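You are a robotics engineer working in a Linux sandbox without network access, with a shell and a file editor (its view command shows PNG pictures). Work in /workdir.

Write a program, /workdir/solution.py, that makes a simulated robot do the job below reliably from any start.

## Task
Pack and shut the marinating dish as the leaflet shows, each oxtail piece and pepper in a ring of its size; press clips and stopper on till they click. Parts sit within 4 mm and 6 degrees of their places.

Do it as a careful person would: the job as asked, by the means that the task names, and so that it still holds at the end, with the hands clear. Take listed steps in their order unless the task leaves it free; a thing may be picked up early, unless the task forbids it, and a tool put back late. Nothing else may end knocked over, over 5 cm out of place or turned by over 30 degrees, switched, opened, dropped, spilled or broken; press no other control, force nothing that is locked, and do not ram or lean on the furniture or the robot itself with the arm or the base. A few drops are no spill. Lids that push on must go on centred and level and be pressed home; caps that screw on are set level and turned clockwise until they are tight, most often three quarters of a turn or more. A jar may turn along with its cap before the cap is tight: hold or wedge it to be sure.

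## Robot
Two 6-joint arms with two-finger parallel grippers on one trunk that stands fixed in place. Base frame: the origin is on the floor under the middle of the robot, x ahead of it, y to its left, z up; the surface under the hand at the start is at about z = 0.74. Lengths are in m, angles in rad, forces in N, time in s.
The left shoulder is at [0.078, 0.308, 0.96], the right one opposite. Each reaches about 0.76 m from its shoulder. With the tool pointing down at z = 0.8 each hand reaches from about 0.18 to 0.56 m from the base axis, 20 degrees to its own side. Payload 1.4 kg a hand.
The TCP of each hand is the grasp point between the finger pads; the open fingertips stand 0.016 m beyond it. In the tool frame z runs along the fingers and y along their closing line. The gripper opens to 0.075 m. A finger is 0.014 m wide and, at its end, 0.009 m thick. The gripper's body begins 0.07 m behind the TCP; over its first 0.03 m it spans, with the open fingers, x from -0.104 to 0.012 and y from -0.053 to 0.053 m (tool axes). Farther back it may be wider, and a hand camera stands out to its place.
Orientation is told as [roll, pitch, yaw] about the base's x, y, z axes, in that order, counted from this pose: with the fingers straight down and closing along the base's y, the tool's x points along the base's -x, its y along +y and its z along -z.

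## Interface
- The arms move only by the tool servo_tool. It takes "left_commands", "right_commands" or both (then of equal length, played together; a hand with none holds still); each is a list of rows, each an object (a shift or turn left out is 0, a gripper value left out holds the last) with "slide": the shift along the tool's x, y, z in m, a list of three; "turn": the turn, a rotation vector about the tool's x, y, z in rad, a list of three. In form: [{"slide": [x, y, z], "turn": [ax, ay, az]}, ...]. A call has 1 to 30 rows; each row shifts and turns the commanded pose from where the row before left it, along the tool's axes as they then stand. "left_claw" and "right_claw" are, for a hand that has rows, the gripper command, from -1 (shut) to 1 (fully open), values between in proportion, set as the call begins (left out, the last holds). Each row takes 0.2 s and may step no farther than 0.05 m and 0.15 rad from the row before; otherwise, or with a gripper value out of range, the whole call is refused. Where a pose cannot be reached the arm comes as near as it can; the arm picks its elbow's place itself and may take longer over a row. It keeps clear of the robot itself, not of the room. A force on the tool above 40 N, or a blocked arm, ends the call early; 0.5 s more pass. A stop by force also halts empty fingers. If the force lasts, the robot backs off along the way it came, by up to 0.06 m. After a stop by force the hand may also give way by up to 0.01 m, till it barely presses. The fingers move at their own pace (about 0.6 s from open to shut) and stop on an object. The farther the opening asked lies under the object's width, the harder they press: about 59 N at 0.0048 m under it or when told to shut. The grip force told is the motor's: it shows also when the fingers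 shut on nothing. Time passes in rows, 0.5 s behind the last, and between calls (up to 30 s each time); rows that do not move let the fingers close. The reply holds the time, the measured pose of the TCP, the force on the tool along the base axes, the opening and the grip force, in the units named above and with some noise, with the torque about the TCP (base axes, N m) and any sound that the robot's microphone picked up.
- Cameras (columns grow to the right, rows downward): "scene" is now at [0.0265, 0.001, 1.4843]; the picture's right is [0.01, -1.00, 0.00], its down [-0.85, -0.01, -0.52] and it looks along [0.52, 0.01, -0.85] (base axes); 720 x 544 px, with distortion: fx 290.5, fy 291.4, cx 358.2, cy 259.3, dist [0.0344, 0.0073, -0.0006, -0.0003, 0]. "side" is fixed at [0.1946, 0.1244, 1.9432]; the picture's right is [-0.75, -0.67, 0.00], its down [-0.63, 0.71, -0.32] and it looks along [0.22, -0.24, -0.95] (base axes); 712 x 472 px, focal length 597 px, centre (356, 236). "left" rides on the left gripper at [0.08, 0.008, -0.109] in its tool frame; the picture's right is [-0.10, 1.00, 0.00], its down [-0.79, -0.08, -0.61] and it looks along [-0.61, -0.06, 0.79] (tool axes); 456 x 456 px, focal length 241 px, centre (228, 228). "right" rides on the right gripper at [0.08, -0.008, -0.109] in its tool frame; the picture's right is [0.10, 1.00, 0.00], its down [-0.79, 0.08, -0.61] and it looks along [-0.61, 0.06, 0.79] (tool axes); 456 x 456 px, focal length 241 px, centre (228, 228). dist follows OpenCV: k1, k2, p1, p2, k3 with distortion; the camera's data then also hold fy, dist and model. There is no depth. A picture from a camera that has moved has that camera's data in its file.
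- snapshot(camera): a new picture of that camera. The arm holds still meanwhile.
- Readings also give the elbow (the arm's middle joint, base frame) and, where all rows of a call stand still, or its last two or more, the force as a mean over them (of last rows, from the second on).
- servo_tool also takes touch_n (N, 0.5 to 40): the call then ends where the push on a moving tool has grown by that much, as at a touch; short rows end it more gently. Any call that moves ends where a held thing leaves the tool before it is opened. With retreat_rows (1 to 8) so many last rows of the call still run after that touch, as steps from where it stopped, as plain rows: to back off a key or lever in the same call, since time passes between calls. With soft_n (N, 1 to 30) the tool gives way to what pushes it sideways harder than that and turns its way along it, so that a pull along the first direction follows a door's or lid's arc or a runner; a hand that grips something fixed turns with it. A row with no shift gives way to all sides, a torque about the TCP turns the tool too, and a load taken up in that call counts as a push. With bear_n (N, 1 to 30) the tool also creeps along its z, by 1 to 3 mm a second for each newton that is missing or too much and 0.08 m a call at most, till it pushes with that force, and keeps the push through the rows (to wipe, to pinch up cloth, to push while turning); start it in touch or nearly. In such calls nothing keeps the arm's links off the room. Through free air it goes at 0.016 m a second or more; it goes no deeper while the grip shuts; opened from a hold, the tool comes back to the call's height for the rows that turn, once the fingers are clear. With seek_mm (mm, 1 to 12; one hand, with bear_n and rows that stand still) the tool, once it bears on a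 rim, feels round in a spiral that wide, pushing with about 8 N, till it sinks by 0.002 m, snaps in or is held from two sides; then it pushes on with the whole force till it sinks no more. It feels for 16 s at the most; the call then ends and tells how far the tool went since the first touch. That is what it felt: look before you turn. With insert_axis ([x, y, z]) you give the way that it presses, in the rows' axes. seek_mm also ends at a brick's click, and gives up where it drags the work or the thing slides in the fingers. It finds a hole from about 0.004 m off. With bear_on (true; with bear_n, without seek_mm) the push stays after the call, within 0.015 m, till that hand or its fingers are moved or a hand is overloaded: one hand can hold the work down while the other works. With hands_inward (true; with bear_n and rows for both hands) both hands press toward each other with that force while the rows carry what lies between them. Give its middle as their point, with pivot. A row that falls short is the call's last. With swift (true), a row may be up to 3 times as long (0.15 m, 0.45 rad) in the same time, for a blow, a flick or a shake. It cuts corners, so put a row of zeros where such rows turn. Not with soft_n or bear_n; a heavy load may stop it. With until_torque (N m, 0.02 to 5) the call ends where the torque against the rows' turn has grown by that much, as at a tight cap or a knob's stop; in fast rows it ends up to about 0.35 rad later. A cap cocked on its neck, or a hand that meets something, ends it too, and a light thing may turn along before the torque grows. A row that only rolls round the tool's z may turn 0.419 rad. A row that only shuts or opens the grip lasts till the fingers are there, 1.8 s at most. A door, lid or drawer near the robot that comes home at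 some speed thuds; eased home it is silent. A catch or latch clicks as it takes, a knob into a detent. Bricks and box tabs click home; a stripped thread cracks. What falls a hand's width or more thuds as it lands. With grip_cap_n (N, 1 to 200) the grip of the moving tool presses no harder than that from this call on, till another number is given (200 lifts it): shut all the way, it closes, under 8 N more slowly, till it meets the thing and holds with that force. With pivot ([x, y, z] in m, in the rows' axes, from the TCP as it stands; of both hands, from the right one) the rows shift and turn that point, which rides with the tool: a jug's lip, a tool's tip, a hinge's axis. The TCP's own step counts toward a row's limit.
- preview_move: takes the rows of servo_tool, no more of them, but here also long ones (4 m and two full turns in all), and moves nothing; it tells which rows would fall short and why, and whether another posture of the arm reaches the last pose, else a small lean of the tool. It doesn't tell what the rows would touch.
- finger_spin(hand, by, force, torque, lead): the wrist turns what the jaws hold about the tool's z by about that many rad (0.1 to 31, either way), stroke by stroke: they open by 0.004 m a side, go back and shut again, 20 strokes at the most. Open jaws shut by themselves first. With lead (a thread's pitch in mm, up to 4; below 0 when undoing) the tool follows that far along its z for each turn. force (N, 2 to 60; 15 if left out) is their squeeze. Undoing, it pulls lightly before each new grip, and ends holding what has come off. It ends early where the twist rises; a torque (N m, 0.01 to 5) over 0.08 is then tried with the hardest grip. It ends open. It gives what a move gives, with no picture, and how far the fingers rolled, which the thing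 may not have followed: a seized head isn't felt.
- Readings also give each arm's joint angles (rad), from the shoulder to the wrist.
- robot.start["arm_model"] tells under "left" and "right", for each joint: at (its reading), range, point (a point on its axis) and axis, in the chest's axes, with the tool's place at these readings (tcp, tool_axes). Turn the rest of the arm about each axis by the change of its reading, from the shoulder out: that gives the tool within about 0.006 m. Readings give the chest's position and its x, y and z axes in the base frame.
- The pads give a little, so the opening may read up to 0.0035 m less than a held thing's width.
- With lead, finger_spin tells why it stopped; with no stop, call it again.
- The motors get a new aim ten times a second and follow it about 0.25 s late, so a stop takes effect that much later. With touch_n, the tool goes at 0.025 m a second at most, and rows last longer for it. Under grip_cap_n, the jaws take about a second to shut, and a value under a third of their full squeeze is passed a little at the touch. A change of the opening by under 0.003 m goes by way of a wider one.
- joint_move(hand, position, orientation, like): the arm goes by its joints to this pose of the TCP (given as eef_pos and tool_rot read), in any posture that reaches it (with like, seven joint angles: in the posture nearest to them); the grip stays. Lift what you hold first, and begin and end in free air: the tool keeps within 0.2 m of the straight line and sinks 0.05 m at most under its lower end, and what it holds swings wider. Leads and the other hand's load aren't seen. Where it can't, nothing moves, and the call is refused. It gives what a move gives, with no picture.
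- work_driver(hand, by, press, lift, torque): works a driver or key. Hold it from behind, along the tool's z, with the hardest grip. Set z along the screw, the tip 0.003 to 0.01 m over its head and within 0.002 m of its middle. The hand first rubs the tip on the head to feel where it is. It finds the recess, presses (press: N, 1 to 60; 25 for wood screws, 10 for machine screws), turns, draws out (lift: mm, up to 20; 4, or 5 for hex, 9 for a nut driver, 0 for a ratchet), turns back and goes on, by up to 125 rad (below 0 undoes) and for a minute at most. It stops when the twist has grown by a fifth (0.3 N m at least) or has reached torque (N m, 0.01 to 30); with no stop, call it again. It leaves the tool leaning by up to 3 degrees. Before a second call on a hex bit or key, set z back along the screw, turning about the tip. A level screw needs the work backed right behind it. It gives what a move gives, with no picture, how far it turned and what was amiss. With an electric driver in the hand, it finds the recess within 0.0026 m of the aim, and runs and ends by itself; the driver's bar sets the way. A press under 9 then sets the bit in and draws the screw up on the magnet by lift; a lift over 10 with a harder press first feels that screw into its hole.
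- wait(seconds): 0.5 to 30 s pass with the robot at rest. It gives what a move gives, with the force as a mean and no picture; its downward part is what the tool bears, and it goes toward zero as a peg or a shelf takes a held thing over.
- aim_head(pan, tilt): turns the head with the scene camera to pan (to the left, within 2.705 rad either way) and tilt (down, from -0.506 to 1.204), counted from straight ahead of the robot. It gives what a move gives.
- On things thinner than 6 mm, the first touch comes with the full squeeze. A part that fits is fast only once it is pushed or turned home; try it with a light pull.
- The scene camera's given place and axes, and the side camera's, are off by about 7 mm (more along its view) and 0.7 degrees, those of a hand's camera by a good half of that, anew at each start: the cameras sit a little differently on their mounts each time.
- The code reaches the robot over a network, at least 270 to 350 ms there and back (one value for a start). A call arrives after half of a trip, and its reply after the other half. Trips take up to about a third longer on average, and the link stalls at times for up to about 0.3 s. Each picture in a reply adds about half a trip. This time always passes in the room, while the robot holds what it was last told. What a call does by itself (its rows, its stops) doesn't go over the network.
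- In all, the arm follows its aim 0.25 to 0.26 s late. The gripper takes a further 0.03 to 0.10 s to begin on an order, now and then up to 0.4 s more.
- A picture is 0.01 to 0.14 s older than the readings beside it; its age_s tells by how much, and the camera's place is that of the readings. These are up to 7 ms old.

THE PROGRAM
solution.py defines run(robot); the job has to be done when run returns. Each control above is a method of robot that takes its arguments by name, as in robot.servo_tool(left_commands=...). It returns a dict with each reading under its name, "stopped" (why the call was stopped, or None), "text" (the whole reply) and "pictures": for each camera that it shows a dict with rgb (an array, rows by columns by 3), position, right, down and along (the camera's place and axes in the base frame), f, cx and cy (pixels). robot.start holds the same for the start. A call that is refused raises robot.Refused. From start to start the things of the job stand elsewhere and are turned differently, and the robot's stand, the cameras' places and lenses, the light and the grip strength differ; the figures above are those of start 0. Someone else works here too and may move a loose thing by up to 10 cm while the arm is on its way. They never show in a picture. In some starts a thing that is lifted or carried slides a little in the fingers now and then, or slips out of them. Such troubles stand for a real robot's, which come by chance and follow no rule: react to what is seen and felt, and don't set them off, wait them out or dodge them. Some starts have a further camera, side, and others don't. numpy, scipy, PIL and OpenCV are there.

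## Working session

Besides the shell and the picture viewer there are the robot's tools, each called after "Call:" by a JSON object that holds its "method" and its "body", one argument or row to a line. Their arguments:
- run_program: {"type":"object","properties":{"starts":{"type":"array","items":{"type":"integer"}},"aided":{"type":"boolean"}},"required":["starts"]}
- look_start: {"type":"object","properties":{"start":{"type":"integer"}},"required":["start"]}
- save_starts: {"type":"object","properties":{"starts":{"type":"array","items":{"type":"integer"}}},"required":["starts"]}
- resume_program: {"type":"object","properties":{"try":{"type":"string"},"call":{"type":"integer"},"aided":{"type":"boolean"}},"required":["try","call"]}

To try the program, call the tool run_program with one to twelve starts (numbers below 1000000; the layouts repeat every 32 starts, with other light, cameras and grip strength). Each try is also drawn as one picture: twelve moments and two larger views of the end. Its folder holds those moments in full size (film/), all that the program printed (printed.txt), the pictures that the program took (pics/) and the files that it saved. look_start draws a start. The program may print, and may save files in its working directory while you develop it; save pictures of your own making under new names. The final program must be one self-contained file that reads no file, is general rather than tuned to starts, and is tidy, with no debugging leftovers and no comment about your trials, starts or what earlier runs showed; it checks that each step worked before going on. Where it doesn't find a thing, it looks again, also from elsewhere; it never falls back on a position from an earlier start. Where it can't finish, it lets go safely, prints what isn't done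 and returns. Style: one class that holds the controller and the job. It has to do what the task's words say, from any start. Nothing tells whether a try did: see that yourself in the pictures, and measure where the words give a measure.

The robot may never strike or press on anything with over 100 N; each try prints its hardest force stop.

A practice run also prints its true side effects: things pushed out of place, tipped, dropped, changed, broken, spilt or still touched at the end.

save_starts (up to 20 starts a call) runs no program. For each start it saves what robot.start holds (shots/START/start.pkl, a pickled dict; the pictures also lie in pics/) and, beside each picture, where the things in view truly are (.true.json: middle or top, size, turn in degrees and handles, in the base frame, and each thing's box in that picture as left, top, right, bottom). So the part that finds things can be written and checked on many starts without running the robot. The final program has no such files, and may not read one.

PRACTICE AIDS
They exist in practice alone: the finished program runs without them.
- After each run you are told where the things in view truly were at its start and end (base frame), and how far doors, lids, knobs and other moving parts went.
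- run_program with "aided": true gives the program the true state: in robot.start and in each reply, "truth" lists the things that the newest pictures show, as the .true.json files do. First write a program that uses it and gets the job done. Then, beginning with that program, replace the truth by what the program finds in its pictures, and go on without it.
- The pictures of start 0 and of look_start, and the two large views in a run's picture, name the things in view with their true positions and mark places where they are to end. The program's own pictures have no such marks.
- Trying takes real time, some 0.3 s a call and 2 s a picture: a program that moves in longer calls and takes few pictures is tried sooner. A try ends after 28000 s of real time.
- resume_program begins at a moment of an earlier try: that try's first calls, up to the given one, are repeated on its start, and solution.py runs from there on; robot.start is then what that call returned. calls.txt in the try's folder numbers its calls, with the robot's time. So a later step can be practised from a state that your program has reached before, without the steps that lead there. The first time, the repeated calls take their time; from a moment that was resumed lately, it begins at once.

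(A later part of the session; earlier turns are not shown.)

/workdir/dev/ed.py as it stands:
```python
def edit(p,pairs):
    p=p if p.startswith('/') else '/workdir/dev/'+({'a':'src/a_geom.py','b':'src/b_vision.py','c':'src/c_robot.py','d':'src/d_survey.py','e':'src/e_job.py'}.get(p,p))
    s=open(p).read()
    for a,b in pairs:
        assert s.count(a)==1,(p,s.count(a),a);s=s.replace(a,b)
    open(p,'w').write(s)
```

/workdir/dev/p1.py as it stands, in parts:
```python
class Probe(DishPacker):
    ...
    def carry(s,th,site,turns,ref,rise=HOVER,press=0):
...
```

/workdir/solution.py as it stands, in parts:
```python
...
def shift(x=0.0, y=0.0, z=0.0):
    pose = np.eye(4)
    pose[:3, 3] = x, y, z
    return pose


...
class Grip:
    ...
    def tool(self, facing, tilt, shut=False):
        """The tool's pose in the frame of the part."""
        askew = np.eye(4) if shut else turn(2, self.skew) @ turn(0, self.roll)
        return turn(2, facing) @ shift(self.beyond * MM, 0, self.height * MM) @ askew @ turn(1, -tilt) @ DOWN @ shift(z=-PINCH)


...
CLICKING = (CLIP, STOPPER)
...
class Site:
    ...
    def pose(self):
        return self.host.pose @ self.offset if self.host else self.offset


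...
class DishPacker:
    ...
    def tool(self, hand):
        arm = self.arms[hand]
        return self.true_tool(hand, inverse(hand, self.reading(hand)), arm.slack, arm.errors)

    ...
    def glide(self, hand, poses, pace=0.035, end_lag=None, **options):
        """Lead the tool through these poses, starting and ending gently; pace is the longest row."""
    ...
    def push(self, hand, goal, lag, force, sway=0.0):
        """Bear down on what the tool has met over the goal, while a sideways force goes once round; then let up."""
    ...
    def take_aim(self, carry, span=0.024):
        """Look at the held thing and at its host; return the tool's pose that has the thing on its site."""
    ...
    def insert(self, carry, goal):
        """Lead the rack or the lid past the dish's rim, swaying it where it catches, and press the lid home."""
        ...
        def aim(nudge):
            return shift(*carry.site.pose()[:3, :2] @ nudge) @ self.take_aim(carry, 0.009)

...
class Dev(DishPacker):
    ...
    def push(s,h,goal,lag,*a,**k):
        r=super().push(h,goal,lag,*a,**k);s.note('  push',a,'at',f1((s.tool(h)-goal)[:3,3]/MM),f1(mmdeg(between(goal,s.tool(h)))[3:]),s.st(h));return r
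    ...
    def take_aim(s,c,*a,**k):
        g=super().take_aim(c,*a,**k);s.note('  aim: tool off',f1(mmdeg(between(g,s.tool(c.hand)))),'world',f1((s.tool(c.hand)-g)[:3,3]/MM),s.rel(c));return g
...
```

```bash
cd /workdir/dev; cat src/e_job.py
```

```text
    # ------------------------------------------------------------ planning a carry

    def rise(self, pose):
        """How far a thing must be lifted from this pose before it can be moved sideways."""
        return max(HOVER, TABLE + RIM * MM + 0.02 - pose[2, 3]) if self.in_dish(pose) else HOVER

    def options(self, thing, pose, makeshifts=False):
        """For each hand and grip, the cost of each turn (rows) and tilt (columns) of the hand at that pose."""
        tables = {}
        for hand in SIDE:
            for grip in (grip for grip in thing.kind.grips if makeshifts or not grip.plain):
                poses = pose @ grip.tool(YAWS[:, None], TILTS[None])
                cost = self.strain(hand, poses) + self.strain(hand, shift(z=self.rise(pose)) @ poses, 0.6)
                cost = (cost + grip.cost) / 2 + (TILTS / (25 * DEG)) ** 2
                for failed in (pose for who, pose in self.shunned if who == hand):
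                    near = np.linalg.norm(poses[..., :2, 3] - failed[:2, 3], axis=-1) < 0.04
                    cost += 2.5 * near * np.exp(((poses[..., :3, :3] * failed[:3, :3]).sum((-1, -2)) - 3) / 0.1)
                cost[~np.isin(ANY, grip.turns if grip.plain else ANY)] = np.inf
                reached = np.isfinite(cost)
                if reached.any():
                    room = self.room(hand, poses[reached], (grip.width + grip.spare) * MM, [thing], enough=0.02) - MM
                    cost[reached] += np.where(room < 0, np.inf, 4 * np.exp(-np.abs(room) / 0.004))
                    tables[hand, grip] = cost
        return tables

    def carries(self, thing, site, taking, leaving, turns=(0,)):
        """The cheapest carry for each turn of the thing at its source (rows) and on the site (columns)."""
        best = np.full((len(turns), 24), Carry(np.inf))
        for hand, grip in (key for key in taking if (key[0], key[1].plain or key[1]) in leaving):
            facing = np.array(grip.turns)
            source = taking[hand, grip][(facing + np.array(turns)[:, None]) % 24]
            goal = leaving[hand, grip.plain or grip][(facing + np.arange(24)[:, None]) % 24]
            cost = (source[:, None] + goal[None]).reshape(len(turns), 24, -1)
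            for row, col in np.argwhere(np.isfinite(cost.min(-1))):
                i, j = divmod(cost[row, col].argmin(), len(TILTS))
                if cost[row, col].min() < best[row, col].cost:
                    best[row, col] = Carry(cost[row, col].min(), thing, site, hand, grip, YAWS[facing[i]], TILTS[j], YAWS[col])
        return best

    def direct(self, thing, seat, taking):
        """The cheapest single carry to this seat; a thing that is nearly on it keeps its heading."""
        turns = list(thing.kind.turns)
        if self.nearly_on(thing, seat):
            turns = [min(turns, key=lambda k: abs(wrap(heading(seat.pose()) + YAWS[k] - heading(thing.pose))))]
        carries = self.carries(thing, seat, taking, self.options(thing, seat.pose()))
        return min(carries[0, turns], key=lambda carry: carry.cost)

    @staticmethod
    def nearly_on(thing, seat):
        return seat.final and apart(thing.pose, seat.pose()) < 0.015

    def resting_places(self, view, thing, takers, leavers):
        """Free places between the hands, each with the turns in which the thing fits there."""
        rim = thing.hull() * (1, 1, 0)
        rim = rim * (1 + 0.012 / np.linalg.norm(rim, axis=1, keepdims=True))
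        cells = np.rint((rim @ SPINS[:, :3, :3].transpose(0, 2, 1))[..., 1::-1] / CELL).astype(int)
        places = []
        for colour, height in (("wood", TABLE), ("white", TABLE + 0.004)):
            free = view.chart(colour, height)
            if colour == "wood":
                own = view.on_level(view.pixels(apply(thing.pose, thing.hull() * 1.1)), height)[:, :2] - CHART[0, 0, :2]
                cv2.fillConvexPoly(free, cv2.convexHull(np.rint(own / CELL).astype(np.int32)), 1)
            else:
                free &= np.any([Block(tray.pose, np.array([0.108, 0.065, 1])).distance(CHART) < 0 for tray in self.all(TRAY)], 0)
            room = cv2.distanceTransform(cv2.medianBlur(free, 3), cv2.DIST_L2, 3) * CELL
            for row, col in np.argwhere(room[::8, ::8] > np.abs(rim[:, 1]).max() * 0.9) * 8:
                covered = np.clip(cells + (row, col), 0, np.array(room.shape) - 1)
                fits = (room[covered[..., 0], covered[..., 1]] > 0).all(1)
                if fits.any():
                    places.append((Site(None, shift(*CHART[row, col, :2], height)), fits, 2 * math.exp(-room[row, col] / 0.03)))
        if thing.kind is RACK:
            crosswise = np.abs(np.sin(YAWS)) > 0.85
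            places += [(Site(self.one(DISH), shift(x, 0, RIM * MM)), crosswise, 0.5) for x in (-0.03, 0.0, 0.03)]

        def effort(place):
            reach = {hand: np.linalg.norm(place[0].pose()[:2, 3] - SHOULDER[hand][:2]) for hand in SIDE}
            return place[2] + sum(min(((reach[hand] - 0.36) / 0.17) ** 2 for hand in hands) for hands in (takers, leavers))

        chosen = []
        for place in sorted(places, key=effort):
            if len(chosen) < 12 and all(place[0].host or apart(place[0].pose(), c[0].pose()) > 0.03 for c in chosen):
                chosen.append(place)
        return chosen

    def relay(self, view, thing, seat):
        """The first of two carries that bring the thing to its seat, with the cost of both."""
        taking, leaving = self.options(thing, thing.pose, True), self.options(thing, seat.pose())
        takers, leavers = ({hand for (hand, _), cost in tables.items() if np.isfinite(cost).any()} for tables in (taking, leaving))
        best = Carry(np.inf)
        for site, fits, _ in self.resting_places(view, thing, takers, leavers) if takers and leavers else []:
            there = self.options(thing, site.pose())
            second = self.carries(thing, seat, there, leaving, ANY)
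            for k, first in enumerate(self.carries(thing, site, taking, there)[0]):
                cost = first.cost + min(carry.cost for carry in second[k, list(thing.kind.turns)])
                if fits[k] and cost < best.cost:
                    best = replace(first, cost=cost)
        return best

    def slide_for(self, thing, seats):
        """The short slide of the dish, by the rack's tab or the lid's knob, that best frees a thing caught beside it."""
        dish, best = self.one(DISH), Carry(np.inf)
        handle = next((top for top in self.all(LID) + self.all(RACK) if top.seat), None)
        if handle is None or min(block.distance(thing.pose[:3, 3]) for block in dish.blocks()) > 0.12:
            return best
        start, taking = dish.pose, self.options(handle, handle.pose)
        rim = np.vstack([np.linspace(box(*bulk[:6]), np.roll(box(*bulk[:6]), 2, 0), 12).reshape(-1, 3) for bulk in DISH.bulk])
        rim = rim * (1, 1, 0) + (0, 0, 0.012)
        others = self.leaflets + [block for other in self.things if not other.seat and other is not dish for block in other.blocks()]
        for x, y, yaw in SLIDES:
            end = start @ np.linalg.inv(self.slid) @ upright(x, y, 0, yaw)
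            way = np.array([start @ step(between(start, end) * share) for share in (0, 0.33, 0.67, 1)])
            room = clearance(spread_over(way, rim), others, 0.012)
            if room[1:].min() < min(0.008, room[0]) or end[0, 3] < start[0, 3] - 0.005 or apart(start, end) < 0.012:
                continue
            self.update(dish, end)
            drag = self.carries(handle, handle.seat, taking, self.options(handle, handle.pose))[0, 0]
            freed = min(cost.min() for cost in [np.array([np.inf]), *self.options(thing, thing.pose, True).values()])
            placing = sum(min(cost.min() for cost in [np.array([40.0]), *self.options(thing, seat.pose()).values()]) for seat in seats)
            cost = drag.cost / 2 + freed + placing / len(seats) / 2 + abs(yaw) / (8 * DEG) + apart(start, end) / 0.04
            if cost < best.cost:
                spin = math.pi * round(wrap(heading(handle.pose) - heading(end)) / math.pi)
                best = replace(drag, cost=cost, spin=spin, slide=end)
            self.update(dish, start)
        return best

    def plan(self, things, seats):
        """The next carry: of a fair match of things to seats the hardest first, and by way of a resting place if need be."""
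        direct = np.empty((len(things), len(seats)), object)
        for i, thing in enumerate(things):
            taking = self.options(thing, thing.pose)
            for j, seat in enumerate(seats):
                direct[i, j] = self.direct(thing, seat, taking)
                if self.nearly_on(thing, seat) and np.isfinite(direct[i, j].cost):
                    return direct[i, j]
        costs = np.array([[min(carry.cost, 30.0) for carry in row] for row in direct])
        pairs = sorted(zip(*linear_sum_assignment(costs)), key=lambda pair: (costs[pair] > EASY, -costs[pair]))
        view = self.survey() if costs[pairs[0]] > EASY else None
        for i, j in pairs:
            best = direct[i, j]
            if best.cost > EASY:
                relay = self.relay(view, things[i], seats[j])
                best = relay if relay.cost + 0.5 < best.cost else best
            if np.isfinite(best.cost):
                return best
        best = min((self.slide_for(thing, seats) for thing in things), key=lambda carry: carry.cost)
        if not np.isfinite(best.cost):
            raise Setback("no hand can bring the " + things[0].kind.name + " to its place")
        return best

    # ------------------------------------------------------------ taking and putting

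    def above(self, hand, pose, gap, least, without=()):
        """The lowest pose straight over this one that is in reach and well clear of everything."""
        poses = np.array([shift(z=least + extra) @ pose for extra in (0, 0.012, 0.024, 0.036)])
        poses = poses[:max(1, np.isfinite(self.strain(hand, poses, 0.5)).sum())]
        return poses[np.minimum(self.room(hand, poses, gap, without), 0.018).argmax()]

    def opening(self, carry, goal):
        """The opening that leaves most room on both sides of the fingers, and the room outside them."""
        width = carry.grip.width + carry.grip.spare
        gaps = np.minimum((width + np.array([8, 4, 0])) * MM, WIDEST)
        room = np.array([self.room(carry.hand, goal[None], gap, [carry.thing])[0] for gap in gaps])
        best = np.minimum(room, (gaps - (width - 8) * MM) / 2).argmax()
        return gaps[best], room[best]

    def grasp(self, carry):
        """Close the fingers on the thing; False if a close look shows it so changed that a new plan is needed."""
        hand, thing, arm = carry.hand, carry.thing, self.arms[carry.hand]
        if thing.kind in FLAT and carry.site.host and not self.in_dish(thing.pose):
            self.host_in_view(hand, carry.site.host, near=carry.site.pose() @ turn(2, carry.spin) @ carry.grasp())
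        kind, before = thing.kind, thing.pose
        gap, _ = self.opening(carry, before @ carry.grasp())
        self.travel(hand, self.above(hand, before @ carry.grasp(), gap, self.rise(before), [thing]), gap)
        view = self.look(hand)
        pose = self.look_closely(view, thing)
        if pose is None:
            raise Setback("the " + kind.name + " is not where it was seen", thing)
        if kind is RACK and self.in_dish(before) and not thing.seat:
            self.update(self.one(DISH), thing.pose @ np.linalg.solve(before, self.one(DISH).pose))
        for other in self.things:
            if other is not thing and not other.seat and not thing.seat and not self.in_dish(pose):
                if min(block.distance(pose[:3, 3]) for block in other.blocks()) < 0.07:
                    self.look_closely(view, other, 0.018)
        turned = wrap(heading(pose) - heading(before))
        if kind is SMALL or kind is LARGE and (carry.grip.turns == ANY or abs(wrap(turned, math.pi)) < 15 * DEG):
            carry.facing, carry.spin, turned = carry.facing - turned, carry.spin + turned, 0.0
        goal = shift(z=pose[2, 3] - thing.pose[2, 3]) @ thing.pose @ carry.grasp()
        gap, room = self.opening(carry, goal)
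        if (thing.kind is not kind or apart(pose, before) > 0.014 or abs(turned) > 12 * DEG
                or not np.isfinite(self.strain(hand, goal, 0.4)) or room < 0):
            return False
        if self.lower(hand, goal, (0.036, 0.013, 0), gap=gap) > 0.006:
            raise Setback("the hand does not get down to the " + kind.name)
        self.drive(hand, [], 3, gap=0, grip_cap_n=kind.force)
        if not 0.65 * carry.grip.width < self.gap(hand) / MM < carry.grip.width + 6:
            raise Setback("the fingers have not got the " + kind.name)
        arm.holds, arm.held_gap, arm.came_from = thing, self.gap(hand), thing.pose
        arm.in_hand = np.linalg.solve(self.tool(hand), goal @ np.linalg.inv(carry.grasp(shut=True)))
        arm.in_hand[1, 3] = 0.0
        return True

    def lift(self, hand, height):
        if not self.straight(hand, shift(z=height) @ self.tool(hand)):
            raise Setback("the " + hand + " hand does not come up")

    def check_hold(self, hand, view):
        """See how the held thing lies in the fingers now."""
        arm = self.arms[hand]
        thing, kind = arm.holds, arm.holds.kind
        if self.gap(hand) < arm.held_gap - 0.008:
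            raise Setback("the " + kind.name + " has slipped out")
        thing.pose = view.tool @ arm.in_hand
        along = np.kron(np.eye(2), thing.pose[:3, :3].T @ view.tool[:3, :3])
        tips = 0.05 if kind in FLAT else 0.005
        across, twist = (0.0025, 0.15) if kind in OXTAIL else (0.0012, 0.025 if kind in FLAT else 0.006)
        spread = along @ np.diag([0.004, across, 0.002, tips / 3, tips, 0])
        spread = spread @ spread.T + np.diag([0, 0, 0, 1e-8, 1e-8, twist ** 2])
        looks, view = self.guise(thing), self.unobstructed(view, thing)
        start = search(looks, view, thing.pose, 0.008, np.arange(-2, 3) * twist, 0.002)
        sight = fit(looks, view, thing.pose, spread, (6, 5, 3, 2, 2), start)
        if sight.support > 0.4:
            arm.in_hand, thing.pose = np.linalg.solve(view.tool, sight.pose), sight.pose

    def take_aim(self, carry, span=0.024):
        """Look at the held thing and at its host; return the tool's pose that has the thing on its site."""
        hand, host, arm = carry.hand, carry.site.host, self.arms[carry.hand]
        view = self.look(hand)
        self.check_hold(hand, view)
        site = carry.site.pose()
        if host and carry.thing.kind is not RACK:       # the rack hides the dish, which was looked at before
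            pose = self.locate(view, host, span)
            if pose is None:
                raise Setback("the " + host.kind.name + " is not where it was seen")
            self.update(host, pose)
            site = shift(*(pose @ carry.site.offset - carry.site.pose())[:3, 3]) @ carry.site.pose()
        if carry.thing.kind.turns == ANY:
            return shift(*(site - view.tool @ arm.in_hand)[:3, 3]) @ view.tool
        return site @ turn(2, carry.spin) @ np.linalg.inv(arm.in_hand)

    def release(self, hand):
        arm = self.arms[hand]
        thing, arm.holds = arm.holds, None
        thing.pose = self.tool(hand) @ arm.in_hand
        self.drive(hand, [], 3, gap=arm.held_gap + 0.011)
        self.straight(hand, shift(z=self.rise(thing.pose)) @ self.tool(hand), end_lag=0)

    def bring(self, carry):
        """Lift the thing and carry it to over its site; return the tool's pose that has it on the site."""
        hand, site, arm = carry.hand, carry.site.pose(), self.arms[carry.hand]
        self.lift(hand, self.rise(carry.thing.pose) + 0.005)
        self.travel(hand, shift(z=self.rise(site) + 0.004) @ site @ turn(2, carry.spin) @ np.linalg.inv(arm.in_hand))
        return self.take_aim(carry)

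    def drag(self, carry):
        """Slide the dish by the held thing, then draw back till the hand no longer pulls at it."""
        hand, dish = carry.hand, self.one(DISH)
        start, change = self.tool(hand), carry.slide @ np.linalg.inv(dish.pose)
        self.slid = self.slid @ np.linalg.solve(dish.pose, carry.slide)
        for _ in range(2):
            if not self.straight(hand, change @ start, 0.005):
                raise Setback("the dish does not slide")
        self.update(dish, self.tool(hand) @ np.linalg.inv(start) @ dish.pose)
        self.arms[hand].aim = self.reading(hand)
        carry.thing.seat = None

    def settle(self, carry):
        """Set a thing that hangs just over its seat down in the middle of it."""
        for _ in range(3):
            goal = self.take_aim(carry, 0.009)
            if self.lower(carry.hand, goal, (0.011, -0.003)) < 0.0045:
                return
            self.straight(carry.hand, shift(z=0.018) @ goal)
        raise Setback("the " + carry.thing.kind.name + " does not go down")

    def insert(self, carry, goal):
        """Lead the rack or the lid past the dish's rim, swaying it where it catches, and press the lid home."""
        hand, depth, lid = carry.hand, carry.site.depth, carry.thing.kind is LID
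        self.lower(hand, goal, (depth + 0.018, depth + 0.007))
        lag = self.lag(hand)
        height = self.lower(hand, goal, (depth - 0.011,))
        for sway in (2, 3, 4, 5):
            if height > depth - (0.007 if lid else 0.005) or lid and sway == 2:
                height = self.push(hand, goal, lag, 3, sway)
        if lid:
            height = self.push(hand, goal, lag, 12)
        if height > depth - 0.004:
            raise Setback("the " + carry.thing.kind.name + " does not go in")
        if not lid:
            self.lower(hand, goal, (0.028, 0.016))
            self.settle(carry)

    def click(self, carry, goal):
        """Lead a clip or the stopper in by sight, and press till it clicks."""
        hand, depth, self.heard = carry.hand, carry.site.depth, ""

        def aim(nudge):
            return shift(*carry.site.pose()[:3, :2] @ nudge) @ self.take_aim(carry, 0.004)

        for nudge in NUDGES:
            self.lower(hand, goal, (depth + 0.015, depth + 0.006))
            goal = aim(nudge)
            if apart(goal, self.tool(hand)) > 0.0015:
                self.lower(hand, goal, (depth + 0.003,))
            lag = self.lag(hand)
            if self.lower(hand, goal, (depth - 0.008,)) < depth - 0.003 and "snap" not in self.heard:
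                goal = aim(nudge)
                self.lower(hand, goal, (-0.003,))
                for force, sway in ((4, 0), (3, 2), (3, 3.5), (12, 0)):
                    if "snap" not in self.heard:
                        self.push(hand, goal, lag, force, sway)
            if "snap" in self.heard:
                return self.glide(hand, [self.tool(hand)], end_lag=lag)
            self.straight(hand, shift(z=depth + 0.022) @ goal, 0.01, end_lag=lag)
        raise Setback("the " + carry.thing.kind.name + " does not click")

    def put(self, carry):
        hand, site, kind = carry.hand, carry.site, carry.thing.kind
        if carry.slide is not None:
            self.drag(carry)
        elif kind in FOOD + (RACK,) and self.nearly_on(carry.thing, site):
            self.lift(hand, 0.018)
            self.settle(carry)
        elif not site.final:
            self.lower(hand, self.bring(carry), (0.015, -0.003))
        elif kind in FOOD:
            self.lower(hand, self.bring(carry), (site.depth + 0.005, 0.015))
            self.settle(carry)
        else:
            (self.insert if kind in FLAT else self.click)(carry, self.bring(carry))
        self.release(hand)

    # ------------------------------------------------------------ checking

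    def host_in_view(self, hand, host, view=None, near=None):
        """A picture of the host and its pose in it; if the given picture will not do, others are taken."""
        views = []
        while len(views) < 3:
            view = view or self.go_and_look(hand, apply(self.one(DISH).pose, box(0, 0, 140, 82, 45, 45)), views, near=near)
            pose = self.locate(view, host)
            if pose is not None:
                self.update(host, pose)
                return view, pose
            views, view = views + [view], None
        raise Setback("the " + host.kind.name + " is not where it was seen")

    def measure(self, view, host_pose, thing, site):
        """How far the thing is from its site in this picture, as a step in the site's axes; None if it is not seen."""
        known, place = thing.pose, host_pose @ site.offset
        thing.pose = place @ turn(2, heading(known) - heading(site.pose()))
        pose = self.locate(view, thing, 0.015, free=True)
        thing.pose = known if pose is None else site.pose() @ np.linalg.solve(place, pose)
        if pose is not None:
            spin = min(YAWS[list(thing.kind.turns)], key=lambda yaw: abs(wrap(heading(place) + yaw - heading(pose))))
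            return between(place @ turn(2, spin), pose)

    @staticmethod
    def sits(kind, miss, leeway):
        off, tilt = np.linalg.norm(miss[:2]), np.linalg.norm(miss[3:5])
        if kind in CLICKING:
            return off < 0.006 and miss[2] < 0.007
        if kind in FOOD:
            return off < leeway
        return off < leeway and tilt < 1.4 * DEG and miss[2] < 0.0035 and abs(miss[5]) < 3 * DEG

    def confirm(self, carry):
        """Look where the thing has come to rest; it counts as done only if that is its seat."""
        hand, thing, site = carry.hand, carry.thing, carry.site
        thing.pose = site.pose() @ turn(2, heading(thing.pose) - heading(site.pose()))
        if site.final:
            view, host_pose = self.host_in_view(hand, site.host, None if thing.kind in FLAT else self.look(hand))
            thing.pose = site.pose() @ turn(2, heading(thing.pose) - heading(site.pose()))
            miss = self.measure(view, host_pose, thing, site)
            if miss is None and thing.kind in CLICKING:     # its click is proof enough
                miss = np.zeros(6)
            if miss is None:
                raise Setback("the " + thing.kind.name + " is not where it was put", thing)
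            thing.seat = site if self.sits(thing.kind, miss, min(2.4 + 0.4 * thing.tries, 3.6) * MM) else None
            thing.tries += 1

    def inspect(self, kinds):
        """Look whether these things are all still on their seats; those that are not count as loose again."""
        things = self.all(*kinds)
        host = things[0].seat.host
        hand = min(SIDE, key=lambda hand: np.linalg.norm(host.pose[:3, 3] - SHOULDER[hand]))
        self.park(OTHER[hand])
        view, host_pose = self.host_in_view(hand, host)
        for thing in things:
            miss = self.measure(view, host_pose, thing, thing.seat)
            if miss is None or not self.sits(thing.kind, miss, 3.2 * MM):
                close, close_pose = self.host_in_view(hand, host, self.go_and_look(hand, apply(thing.pose, thing.hull())))
                miss = self.measure(close, close_pose, thing, thing.seat)
                if miss is None or not self.sits(thing.kind, miss, 3.4 * MM):
                    thing.seat = None
        return all(thing.seat for thing in things)

    # ------------------------------------------------------------ the job

    def let_go(self):
        """Free both hands: what is still held goes back to where it came from."""
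        for hand, arm in self.arms.items():
            if arm.holds and self.gap(hand) < arm.held_gap - 0.008:
                self.things.remove(arm.holds)
                arm.holds = None
            if thing := arm.holds:
                back = arm.came_from @ np.linalg.inv(arm.in_hand)
                if apart(self.tool(hand), back) > 0.02 and not thing.seat:
                    self.straight(hand, shift(z=np.clip(0.87 - self.tool(hand)[2, 3], 0, 0.07)) @ self.tool(hand), end_lag=0)
                    self.travel(hand, shift(z=self.rise(arm.came_from)) @ back)
                if not thing.seat:
                    self.lower(hand, back, (0.015, -0.002))
                self.release(hand)
                thing.pose = thing.pose if thing.seat else arm.came_from
            elif self.tool(hand)[2, 3] < 0.85:
                self.drive(hand, [], 3, gap=self.gap(hand) + 0.008)
                self.straight(hand, shift(z=min(0.07, 0.87 - self.tool(hand)[2, 3])) @ self.tool(hand))

    def to_do(self):
        """The leaflet's steps that are not done, each with its empty seats."""
        filled = [thing.seat.offset for thing in self.things if thing.seat]
        steps = [(kind, host, [offset for offset in offsets if not any(offset is f for f in filled)], depth)
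                 for kind, host, offsets, depth in STEPS]
        return [entry for entry in steps if entry[2]]

    def advance(self):
        """Make the next move of the job; False once all is done."""
        if not self.to_do():
            return False
        kind, host, offsets, depth = self.to_do()[0]
        if kind is LID and not self.food_checked:
            self.food_checked = self.inspect(FOOD)
            return True
        self.scan(OXTAIL if kind in OXTAIL else (kind,))
        if not self.loose(kind):
            raise Setback("a " + kind.name + " is not to be seen")
        for hand, arm in self.arms.items():
            if not arm.calibrated and (hand == "left" or kind is not RACK):
                self.calibrate(hand)
        carry = self.plan(self.loose(kind), [Site(self.one(host), offset, depth, True) for offset in offsets])
        if not self.arms[carry.hand].calibrated:
            self.calibrate(carry.hand)
            return True
        self.park(OTHER[carry.hand])
        if self.grasp(carry):
            self.put(carry)
            self.confirm(carry)
        return True

    def attempt(self, *moves):
        """The result of the last of these moves, or None if one of them meets with a setback."""
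        try:
            return [move() for move in moves][-1]
        except (Setback, self.robot.Refused) as setback:
            print("Setback:", setback.args[0])
            self.shunned += [(hand, self.tool(hand)) for hand, arm in self.arms.items() if not arm.parked]
            self.things = [thing for thing in self.things if thing.seat or thing not in setback.args[1:]]
            return None

    def run(self):
        self.call("aim_head", pan=-0.12, tilt=1.0)
        busy, idle, most = None, 0, 0
        while busy is not False and idle < PATIENCE:
            busy = self.attempt(self.advance) if busy else self.attempt(self.let_go, self.survey, self.advance)
            seated = sum(thing.seat is not None for thing in self.things)
            idle, most = 0 if seated > most else idle + 1, max(most, seated)
        self.attempt(self.let_go)
        for hand in SIDE:
            self.attempt(lambda: self.park(hand))
        missing = ", ".join(f"{len(offsets)} x {kind.name}" for kind, _, offsets, _ in self.to_do())
        print("Not done: " + missing if missing else "The dish is packed and shut.")


def run(robot):
    DishPacker(robot).run()
```

```bash
cd /workdir/dev; cat build.py; echo ------; cat wrap.py; echo ------; cat pdev.py; echo -----; cat nofood.py; echo ----; cat p11.py; echo ----; cat b2.py; echo ---; cat ed.py; echo ---; cat dv.py; echo; cat sv.py
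```

```text
# build.py [final | extra.py ...] [RUN:call]
import glob,sys,base64,pickle
src=''.join(open(f).read() for f in sorted(glob.glob('/workdir/dev/src/[a-e]_*.py')))
open('/workdir/dev/sol.py','w').write(src)
A=sys.argv[1:]
if A==['final']: open('/workdir/solution.py','w').write(src)
elif A:
    out=src+'\n\n'+open('/workdir/dev/wrap.py').read()+open('/workdir/dev/pdev.py').read()
    for a in A:
        if ':' in a:
            run,k=a.split(':');d=glob.glob('/workdir/runs/'+run+'*')[0];L=pickle.load(open(d+'/log.pkl','rb'))
            st={}
            for x in L[:int(k)+1]: st.update({n:v for n,v in x[2].items() if n.startswith(('left_','right_','time_s'))})
            out+=f"\nRESUME=({k},{base64.b64encode(open(f'{d}/states/{k}.pkl','rb').read())!r},{st!r})\n"
        elif a not in('pdev.py','dev'): out+='\n'+open('/workdir/dev/'+a).read()
    open('/workdir/solution.py','w').write(out)
------
import pickle as _pk, time as _tm
np.set_printoptions(precision=3,suppress=True,linewidth=170)
KINDS={'clip':CLIP,'dish':DISH,'rack':RACK,'lid':LID,'pepper':PEPPER,'small':SMALL,'large':LARGE,'stopper':STOPPER}
def kindof(t): return next((v for k,v in KINDS.items() if k in t['name']),None)
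def tpose(t): return upright(*t['centre'][:2],t['foot_top_z'][0],t['yaw']*DEG)
def mmdeg(x): return np.r_[x[:3]/MM,x[3:6]/DEG].round(1)
class Logged:
    def __init__(s,robot):
        s.r=robot;s.start=robot.start;s.Refused=robot.Refused;s.log=[('start',{},dict(robot.start))];s.truth=robot.start.get('truth');s.notes=[]
    def __getattr__(s,name):
        def f(**kw):
            r=getattr(s.r,name)(**kw);s.log.append((name,kw,dict(r)))
            if r.get('truth') and r.get('pictures'): s.truth=r['truth']
            return r
        return f
    def save(s): _pk.dump(s.log,open('log.pkl','wb'))
import io as _io, base64 as _b64, os as _os
def _globals():
    ks=[DISH,RACK,LID,TRAY,PEPPER,SMALL,LARGE,CLIP,STOPPER];G={k.name:k for k in ks}
    for i,st in enumerate(_STEPS0):
        for j,o in enumerate(st[2]): G[f'seat{i}_{j}']=o
    for c in (Thing,Site,Arm,Block): G[c.__name__]=c
    return G
_STEPS0=list(STEPS)
def dump_state(s):
    ids={id(v):k for k,v in _globals().items()}
    def enc(o,memo):
        if id(o) in ids: return ('G',ids[id(o)])
        if isinstance(o,(Thing,Site,Arm,Block)):
            if id(o) in memo: return ('R',memo[id(o)])
            memo[id(o)]=n=len(memo);return ('O',type(o).__name__,n,{k:enc(v,memo) for k,v in vars(o).items()})
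        if isinstance(o,(list,tuple)): return ('L' if isinstance(o,list) else 'T',[enc(v,memo) for v in o])
        if isinstance(o,dict): return ('D',{k:enc(v,memo) for k,v in o.items()})
        return ('A',o.tolist()) if isinstance(o,np.ndarray) else ('V',o.item() if isinstance(o,np.generic) else o)
    return _pk.dumps(enc({k:v for k,v in vars(s).items() if k not in ('robot','state','f')},{}))
def load_state(s,b):
    G=_globals();memo={}
    def dec(o):
        t=o[0]
        if t=='G': return G[o[1]]
        if t=='R': return memo[o[1]]
        if t=='O':
            x=memo[o[2]]=object.__new__(G[o[1]]);vars(x).update({k:dec(v) for k,v in o[3].items()});return x
        if t in 'LT': return (list if t=='L' else tuple)(dec(v) for v in o[1])
        if t=='D': return {k:dec(v) for k,v in o[1].items()}
        return np.array(o[1]) if t=='A' else o[1]
    vars(s).update(dec(_pk.loads(b)))
RESUME=None
------
def tp(t):
    P=tpose(t);return P@turn(2,math.pi/2) if kindof(t) in (CLIP,LARGE,SMALL) else P
_fit=fit;_last=[None];_all=[]
def fit(*a,**k):
    _last[0]=_fit(*a,**k);_all.append(_last[0]);return _last[0]
def f1(x): return '['+' '.join('%.1f'%v for v in np.ravel(x))+']'
class Dev(DishPacker):
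    def note(s,*a):
        s.f.write(f"{len(s.robot.log)-1} {s.state['time_s']:.0f}s "+' '.join(map(str,a))+'\n');s.f.flush()
    def true(s,kind,pose):
        c=[t for t in s.robot.truth or [] if kindof(t) is kind or (kind in OXTAIL and kindof(t) in OXTAIL)]
        t=min(c,key=lambda t:apart(tp(t),pose)) if c else None
        return t if t and apart(tp(t),pose)<.08 else None
    def err(s,kind,pose):
        t=s.true(kind,pose)
        if not t: return ''
        return 'err'+f1(np.r_[(pose[:3,3]-tp(t)[:3,3])/MM,wrap(heading(pose)-heading(tp(t)),2*math.pi if kind in OXTAIL else math.pi)/DEG])+(' WRONGSIZE' if kindof(t) is not kind else '')
    def rel(s,c):
        t=s.true(c.thing.kind,c.thing.pose);h=c.site.host and s.true(c.site.host.kind,c.site.host.pose)
        if not(t and h): return ''
        H=tp(h);H=H@turn(2,math.pi*round(wrap(heading(c.site.host.pose)-heading(H))/math.pi))
        e=between(H@c.site.offset@turn(2,c.spin),tp(t));y=wrap(heading(tp(t))-heading(H@c.site.offset@turn(2,c.spin)),math.pi)
        P=np.linalg.solve(H@c.site.offset@turn(2,c.spin),tp(t))
        return 'TRUE'+f1(np.r_[P[:3,3]/MM,y/DEG])+f" tilt {t['tilt']}"+(' EST'+f1(np.linalg.solve(c.site.pose()@turn(2,c.spin),c.thing.pose)[:3,3]/MM))
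    def call(s,name,**k):
        r=super().call(name,**k)
        if r.get('heard') or r.get('stopped') or 'out of reach' in r['text'] or 'would meet' in r['text']: s.note('  !!',r.get('heard',''),r.get('stopped') or '',*[l[:200] for l in r['text'].split('\n') if 'reach' in l or 'would meet' in l])
        return r
    def look(s,h):
        v=super().look(h);s.robot.log[-1][1].update(camera_pose=v.camera,tool=v.tool,hidden=np.packbits(v.hidden),tag='',items=[]);v.items=s.robot.log[-1][1]['items'];return v
    def sg(s):
        g=_last[0];return f'sup {g.support:.2f} c{g.contrast:.2f} seen {g.seen:.2f} h{g.holes}'
    def locate(s,view,thing,*a,**k):
        _all.clear();p=super().locate(view,thing,*a,**k);_last[0]=next((g for g in _all if g.pose is p),None) or max(_all,key=lambda g:g.contrast);q=_last[0].pose
        if hasattr(view,'items'): view.items.append((thing.kind.name,q))
        s.note('   locate',thing.kind.name,'NONE' if p is None else '',s.sg(),'moved',f1(mmdeg(between(thing.pose,q))),s.err(thing.kind,q));return p
    def check_hold(s,h,view):
        arm=s.arms[h];b=arm.in_hand.copy();super().check_hold(h,view);q=arm.holds.pose;view.items.append((arm.holds.kind.name,q))
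        s.note('   hold',s.sg(),'gap %.1f'%(s.gap(h)/MM),'moved',f1(mmdeg(between(b,arm.in_hand))),s.err(arm.holds.kind,q))
    def calibrate(s,h):
        super().calibrate(h);s.note('calibrated',h,f1(s.arms[h].errors[:6]/DEG),f1(mmdeg(s.arms[h].errors[6:12])),f1(mmdeg(s.arms[h].errors[12:18])))
    def survey(s):
        v=super().survey();s.note('survey',len(s.things),' '.join(f'{t.kind.name[:4]}{s.err(t.kind,t.pose)[3:]}' for t in s.things if not t.seat and t.kind is not TRAY));return v
    def plan(s,*a):
        t=_tm.process_time();c=super().plan(*a);g=c.grip
        s.note('PLAN',c.thing.kind.name,f1(c.thing.pose[:3,3]/MM),c.hand,'seat' if c.site.final else 'REST',f1(c.site.pose()[:3,3]/MM),f'cost {c.cost:.1f} w{g.width} face {c.facing/DEG:.0f} tilt {c.tilt/DEG:.0f} spin {c.spin/DEG:.0f}',f'skew {g.skew/DEG:.0f} roll {g.roll/DEG:.0f}' if g.plain else '','SLIDE'+f1(mmdeg(between(s.one(DISH).pose,c.slide))) if c.slide is not None else '','cpu %.1f'%(_tm.process_time()-t));return c
    def st(s,h): return f"F{f1(s.state[h+'_contact_force'])} lag{f1((s.arms[h].aim[:3,3]-s.reading(h)[:3,3])/MM)}"
    def lower(s,h,goal,heights,**k):
        m=super().lower(h,goal,heights,**k);s.note('  lower',f1(np.array(heights)/MM),'at',f1((s.tool(h)-goal)[:3,3]/MM),s.st(h));return m
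    def push(s,h,goal,lag,*a,**k):
        r=super().push(h,goal,lag,*a,**k);s.note('  push',a,'at',f1((s.tool(h)-goal)[:3,3]/MM),f1(mmdeg(between(goal,s.tool(h)))[3:]),s.st(h));return r
    def grasp(s,c):
        r=super().grasp(c);s.note(' take',r,'gap %.1f'%(s.gap(c.hand)/MM));return r
    def take_aim(s,c,*a,**k):
        g=super().take_aim(c,*a,**k);s.note('  aim: tool off',f1(mmdeg(between(g,s.tool(c.hand)))),'world',f1((s.tool(c.hand)-g)[:3,3]/MM),s.rel(c));return g
    def sits(s,kind,miss,l):
        r=super().sits(kind,miss,l);s.note('  sits',kind.name,r,f1(mmdeg(miss)));return r
    def advance(s):
        _os.makedirs('states',exist_ok=True);open(f'states/{len(s.robot.log)-1}.pkl','wb').write(dump_state(s));return super().advance()
    def confirm(s,c):
        try: super().confirm(c)
        finally: s.note(' CONFIRM',c.thing.kind.name,bool(c.thing.seat),s.rel(c))
_init=Setback.__init__
def run(robot):
    r=Logged(robot)
    if RESUME:
        r.start=dict(r.start,pictures={h:dict(position=[0,0,0],right=[1,0,0],down=[0,1,0],along=[0,0,1]) for h in SIDE});r.log+=[('pad',{},{})]*RESUME[0]
        for k,v in RESUME[2].items(): r.start.setdefault(k,v)
    s=Dev(r);s.f=open('notes.txt','w')
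    if RESUME: load_state(s,_b64.b64decode(RESUME[1]))
    def init(e,*a): _init(e,*a);s.note('SETBACK',a[0])
    Setback.__init__=init
    try: s.probe() if hasattr(s,'probe') else s.run()
    finally:
        for n,k,x in r.log:
            for p in x.get('pictures',{}).values(): p['rgb']=cv2.imencode('.png',p['rgb'])[1]
        r.save();s.note('END')
-----
STEPS[1:4]=[]
_ins=DishPacker.inspect
Dev.inspect=lambda s,k: True if k is FOOD else _ins(s,k)
PATIENCE=5
----
def probe(s):
    h='right';s.call('joint_move',hand=h,position=list(s.state[h+'_eef_pos']),orientation=list(s.state[h+'_tool_rot']),like=list(s.state[h+'_joint angles']));s.arms[h].aim=s.reading(h)
    for i in range(7):
        if s.to_do(): s.attempt(s.advance) or s.attempt(s.let_go,s.survey)
Dev.probe=probe
----
# benchmark: seated lid, seen from a hand that holds a clip
from dv import *
import sol
def tp(t):
    P=tpose(t);return P@turn(2,math.pi/2) if kindof(t) in (CLIP,LARGE,SMALL) else P
rng=np.random.default_rng(0);last=[None];f0=sol.fit
def ff(*a,**k): last[0]=f0(*a,**k);return last[0]
sol.fit=ff
def cases(runs):
  for run in runs:
    L=load(run);V=views(run,L);T={}
    for k,v in V.items():
        lid=[t for t in v.truth if kindof(t) is LID];K=[a for a,b in v.items]
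        if not(lid and K[:2]==[CLIP,LID] and lid[0]['tilt']==0 and lid[0]['foot_top_z'][0]>.79): continue
        H=tp(lid[0]);E=v.items[1][1];H=H@turn(2,math.pi*round(wrap(heading(E)-heading(H))/math.pi));C=v.items[0][1]
        off=np.median([0]);cl=[t for t in v.truth if kindof(t) is CLIP];t=min(cl,key=lambda t:apart(shift(.01,.01)@tp(t),C))
        if t['tilt']>4: continue
        yield run,k,v,H,C,tp(t),[o for o in STEPS[5][2] for c in cl if c is not t and np.linalg.norm((H@o-tp(c))[:3,3])<.005]
if __name__=='__main__':
  R=[];ims=[]
  for run,k,v,H,C,Ct,seated in cases(sys.argv[1:]):
    s=object.__new__(DishPacker);o=shift(*(C-Ct)[:3,3]*(1,1,0));row=[]
    seat=min(STEPS[5][2],key=lambda S:apart(H@S,Ct));true=np.linalg.solve(H@seat,Ct)[:3,3]
    for span,sig in ((.024,.006),(.004,.0012)):
        P=shift(*rng.normal(0,sig,2))@o@H@turn(2,rng.normal(0,sig*3));lid=Thing(LID,P,seat=1);held=Thing(CLIP,C)
        s.things=[Thing(DISH,P@shift(z=-.052)),lid,held]+[Thing(CLIP,P@S,seat=1) for S in seated];s.arms={'r':Arm(0,0,0,holds=held)}
        t0=time.time();p=s.locate(v,lid,span);g=last[0];e=(np.linalg.solve(g.pose@seat,C)[:3,3]-true)/MM;row.append(e)
        if span>.01: txt=f'{run[:3]}:{k} z{true[2]/MM:.0f} n{len(seated)} tilt{lean(v.tool@DOWN)/DEG:.0f}'
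        txt+=f' | {e.round(1)} s{g.support:.2f} v{g.seen:.2f} {"NONE" if p is None else ""}'
        if span>.01 and (p is None or abs(e[:2]).max()>2.6): ims.append(draw(v,[(s.guise(lid),g.pose)],2,label=k)[:580])
    R.append(row)
    if abs(np.array(row)[:,:2]).max()>2 or 'NONE' in txt: print(txt)
  R=np.array(R);print(len(R),R.mean(0).round(1),R.std(0).round(1))
  if ims: save(grid(ims[::max(1,len(ims)//4)][:4],2))
---
def edit(p,pairs):
    p=p if p.startswith('/') else '/workdir/dev/'+({'a':'src/a_geom.py','b':'src/b_vision.py','c':'src/c_robot.py','d':'src/d_survey.py','e':'src/e_job.py'}.get(p,p))
    s=open(p).read()
    for a,b in pairs:
        assert s.count(a)==1,(p,s.count(a),a);s=s.replace(a,b)
    open(p,'w').write(s)
---
from sol import *
import pickle,glob,json,time,sys
np.set_printoptions(precision=3,suppress=True,linewidth=170)
KINDS={'clip':CLIP,'dish':DISH,'rack':RACK,'lid':LID,'pepper':PEPPER,'small':SMALL,'large':LARGE,'stopper':STOPPER}
def kindof(t): return next((v for k,v in KINDS.items() if k in t['name']),None)
def tpose(t): return upright(*t['centre'][:2],t['foot_top_z'][0],t['yaw']*DEG)
def rundir(run): return (glob.glob(f'/workdir/runs/{run}') or sorted(glob.glob(f'/workdir/runs/{run}*')))[0]
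def load(run,n='log'):
    L=pickle.load(open(rundir(run)+f'/{n}.pkl','rb'))
    if n=='log':
        for _,_,x in L:
            for p in x.get('pictures',{}).values():
                if p['rgb'].ndim<3: p['rgb']=cv2.imdecode(p['rgb'],1)
    return L
def save(im,n='m'): cv2.imwrite(f'/workdir/dev/img/{n}.png',np.ascontiguousarray(im[...,::-1]))
def T4(c): T=shift(*c[0]);T[:3,:3]=c[1];return T
def mmdeg(x): return np.r_[x[:3]/MM,x[3:6]/DEG].round(1)
def draw(view,items,sc=2,crop=None,label=''):
    im=cv2.resize(view.rgb,None,fx=sc,fy=sc,interpolation=cv2.INTER_CUBIC)
    h=cv2.resize(view.hidden,None,fx=sc,fy=sc,interpolation=cv2.INTER_NEAREST)>0
    im[h]=(im[h]*0.7+np.array([0,0,50])).astype(np.uint8)
    for n,(kind,pose) in enumerate(items):
        for _,_,S in kind.layers:
            for p in outline(S,pose,view,3/sc*1.5)[1]:
                if abs(p).max()<2000: cv2.circle(im,tuple(((p+.5)*sc-.5).round().astype(int).tolist()),0 if sc<3 else 1,[(0,255,0),(255,255,0),(255,0,255)][n%3],-1)
    if crop is not None:
        c,r=crop;c=np.clip(np.array(c),r,np.array(view.rgb.shape[1::-1])-r).astype(int);im=im[(c[1]-r)*sc:(c[1]+r)*sc,(c[0]-r)*sc:(c[0]+r)*sc].copy()
    cv2.putText(im,str(label),(2,12),0,0.42,(0,0,0),3);cv2.putText(im,str(label),(2,12),0,0.42,(255,255,0));return im
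def grid(ims,n):
    h=max(i.shape[0] for i in ims);w=max(i.shape[1] for i in ims);M=np.zeros((h*((len(ims)+n-1)//n),w*n,3),np.uint8)
    for k,i in enumerate(ims): M[k//n*h:k//n*h+i.shape[0],k%n*w:k%n*w+i.shape[1]]=i
    return M
def views(run,L=None):
    L=L or load(run);V={}
    for k,(n,kw,r) in enumerate(L):
        if 'camera_pose' in kw:
            v=View(r['pictures'][kw['camera']],kw['camera_pose']);v.hidden=np.unpackbits(kw['hidden']).reshape(456,456);v.tag=kw.get('tag');v.items=[(next(K for K in (*KINDS.values(),TRAY) if K.name==a),b) for a,b in kw.get('items',[])];v.truth=r.get('truth');v.tool=kw['tool'];v.k=k;v.hand=kw['camera'];V[k]=v
    return V
def shape_fit(model,g,sig,obs,sched=(6,4,3,2,2),psig=(.01,.01,1e-4,1e-4,1e-4,.1)):
    # obs: list of [pose, views]; model(g)->layers
    g=np.array(g,float);g0=g.copy();n=len(g)
    for reach in sched:
        M=[]
        for oi,(pose,vs) in enumerate(obs):
            for v in vs:
                for li,(col,least,S) in enumerate(model(g)):
                    X,uv,nr=outline(S,pose,v,3)
                    if not len(X): continue
                    ok=v.shows(uv)&v.shows(uv+3*nr)&v.shows(uv-3*nr)
                    if ok.sum()<5: continue
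                    X,uv,nr=X[ok],uv[ok],nr[ok];off,fall=edges(v.colour(col),uv,nr,reach);k=fall>least
                    W=np.vstack(S);D=[]
                    # express each point by its two hull corners
                    A=np.vstack([(i+o,j+o) for s,o in zip(S,np.cumsum([0]+[len(s) for s in S])) if v.local(apply(pose,s))[:,2].min()>.01 for h in [cv2.convexHull(v.pixels(apply(pose,s)).astype(np.float32),returnPoints=False)[:,0]] for i,j in zip(h,np.roll(h,-1))])
                    d=W[A[:,1]]-W[A[:,0]];t=np.clip(((X[:,None]-W[A[:,0]])*d).sum(-1)/((d*d).sum(-1)+1e-12),0,1);e=np.linalg.norm(W[A[:,0]]+d*t[...,None]-X[:,None],axis=-1).argmin(1)
                    M.append((oi,li,v,A[e][k],t[np.arange(len(X)),e][k,None],(uv+nr*off[:,None])[k],nr[k]))
        def res(z):
            W=[np.vstack(S) for _,_,S in model(z[:n])];P=[o[0]@step(z[n+6*i:n+6*i+6]*MM) for i,o in enumerate(obs)]
            return np.concatenate([(z[:n]-g0)/sig,z[n:]*MM/np.tile(psig,len(obs))]+[((v.pixels(apply(P[oi],W[li][A[:,0]]*(1-t)+W[li][A[:,1]]*t))-uv)*nr).sum(1) for oi,li,v,A,t,uv,nr in M])
        r=least_squares(res,np.r_[g,np.zeros(6*len(obs))],loss='cauchy',f_scale=max(reach/4,.6),max_nfev=10);g=r.x[:n]
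        for i,o in enumerate(obs): o[0]=o[0]@step(r.x[n+6*i:n+6*i+6]*MM)
    print('g',g.round(1),'med',np.median(abs(r.fun)).round(2),len(r.fun));return g

# sv.py RUN:k,k RUN:k ... : show logged hand pictures with what was fitted
from dv import *
ims=[]
for a in sys.argv[1:]:
    run,ks=a.split(':');L=load(run);V=views(run,L)
    for k in map(int,ks.split(',')):
        k=max(i for i in range(k+1) if L[i][2].get('pictures'))
        ims.append(draw(V[k],V[k].items,2,label=f'{run[-2:]}:{k}')[:580] if k in V else cv2.resize(list(L[k][2]['pictures'].values())[0]['rgb'][110:400,130:586],None,fx=2,fy=2,interpolation=cv2.INTER_CUBIC))
    del L,V
save(grid(ims,min(len(ims),2)))
```

View /workdir/start0/pics/000_scene.png

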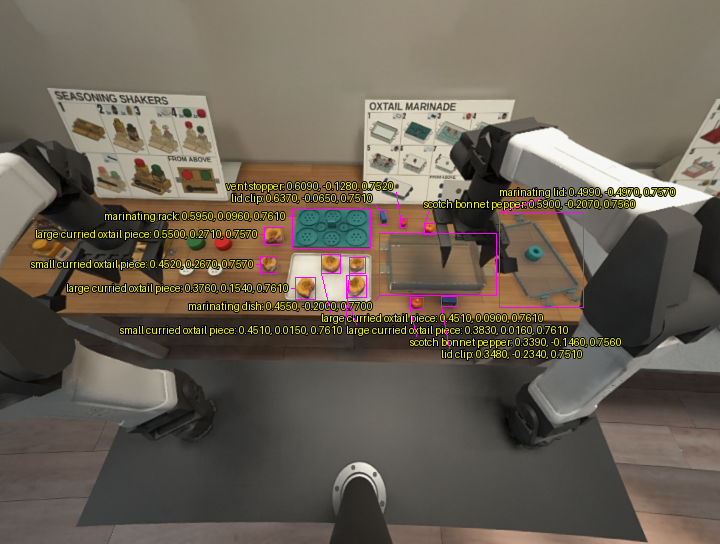

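```bash
cd /workdir/dev; cat > /tmp/e.py <<'EOF'
import sys;sys.path.insert(0,'/workdir/dev')
from ed import edit
edit('e',[
('''        def aim(nudge):
            return shift(*carry.site.pose()[:3, :2] @ nudge) @ self.take_aim(carry, 0.004)
''','''        def aim(nudge):
            return shift(*carry.site.pose()[:3, :2] @ nudge) @ self.take_aim(carry, 0.004)

        def clicked():
            return self.heard.rfind("snap") > self.heard.rfind("pop")
'''),
('''< depth - 0.003 and "snap" not in self.heard:''','''< depth - 0.003 and not clicked():'''),
('''                    if "snap" not in self.heard:
                        self.push(hand, goal, lag, force, sway)
            if "snap" in self.heard:
                return self.glide(hand, [self.tool(hand)], end_lag=lag)
''','''                    if not clicked():
                        self.push(hand, goal, lag, force, sway)
            if clicked():
                carry.thing.seat = carry.site
                return self.glide(hand, [self.tool(hand)], end_lag=lag)
'''),
('''        if kind in CLICKING:
            return off < 0.006 and miss[2] < 0.007
''',''),
('''        if site.final:
            view, host_pose''','''        if thing.kind in CLICKING and thing.seat:       # its click is the proof, unless it was heard to pop off since
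            thing.seat = site if self.heard.rfind("snap") > self.heard.rfind("pop") else None
        elif site.final:
            view, host_pose'''),
('''            if miss is None and thing.kind in CLICKING:     # its click is proof enough
                miss = np.zeros(6)
''',''),
])
EOF
python /tmp/e.py; python build.py dev; python -c "import ast;ast.parse(open('/workdir/solution.py').read())"
```

```text
(no output)
```

```bash
cd /workdir/dev; echo "PATIENCE=6" > pat.py; python build.py pat.py
```

```text
(no output)
```

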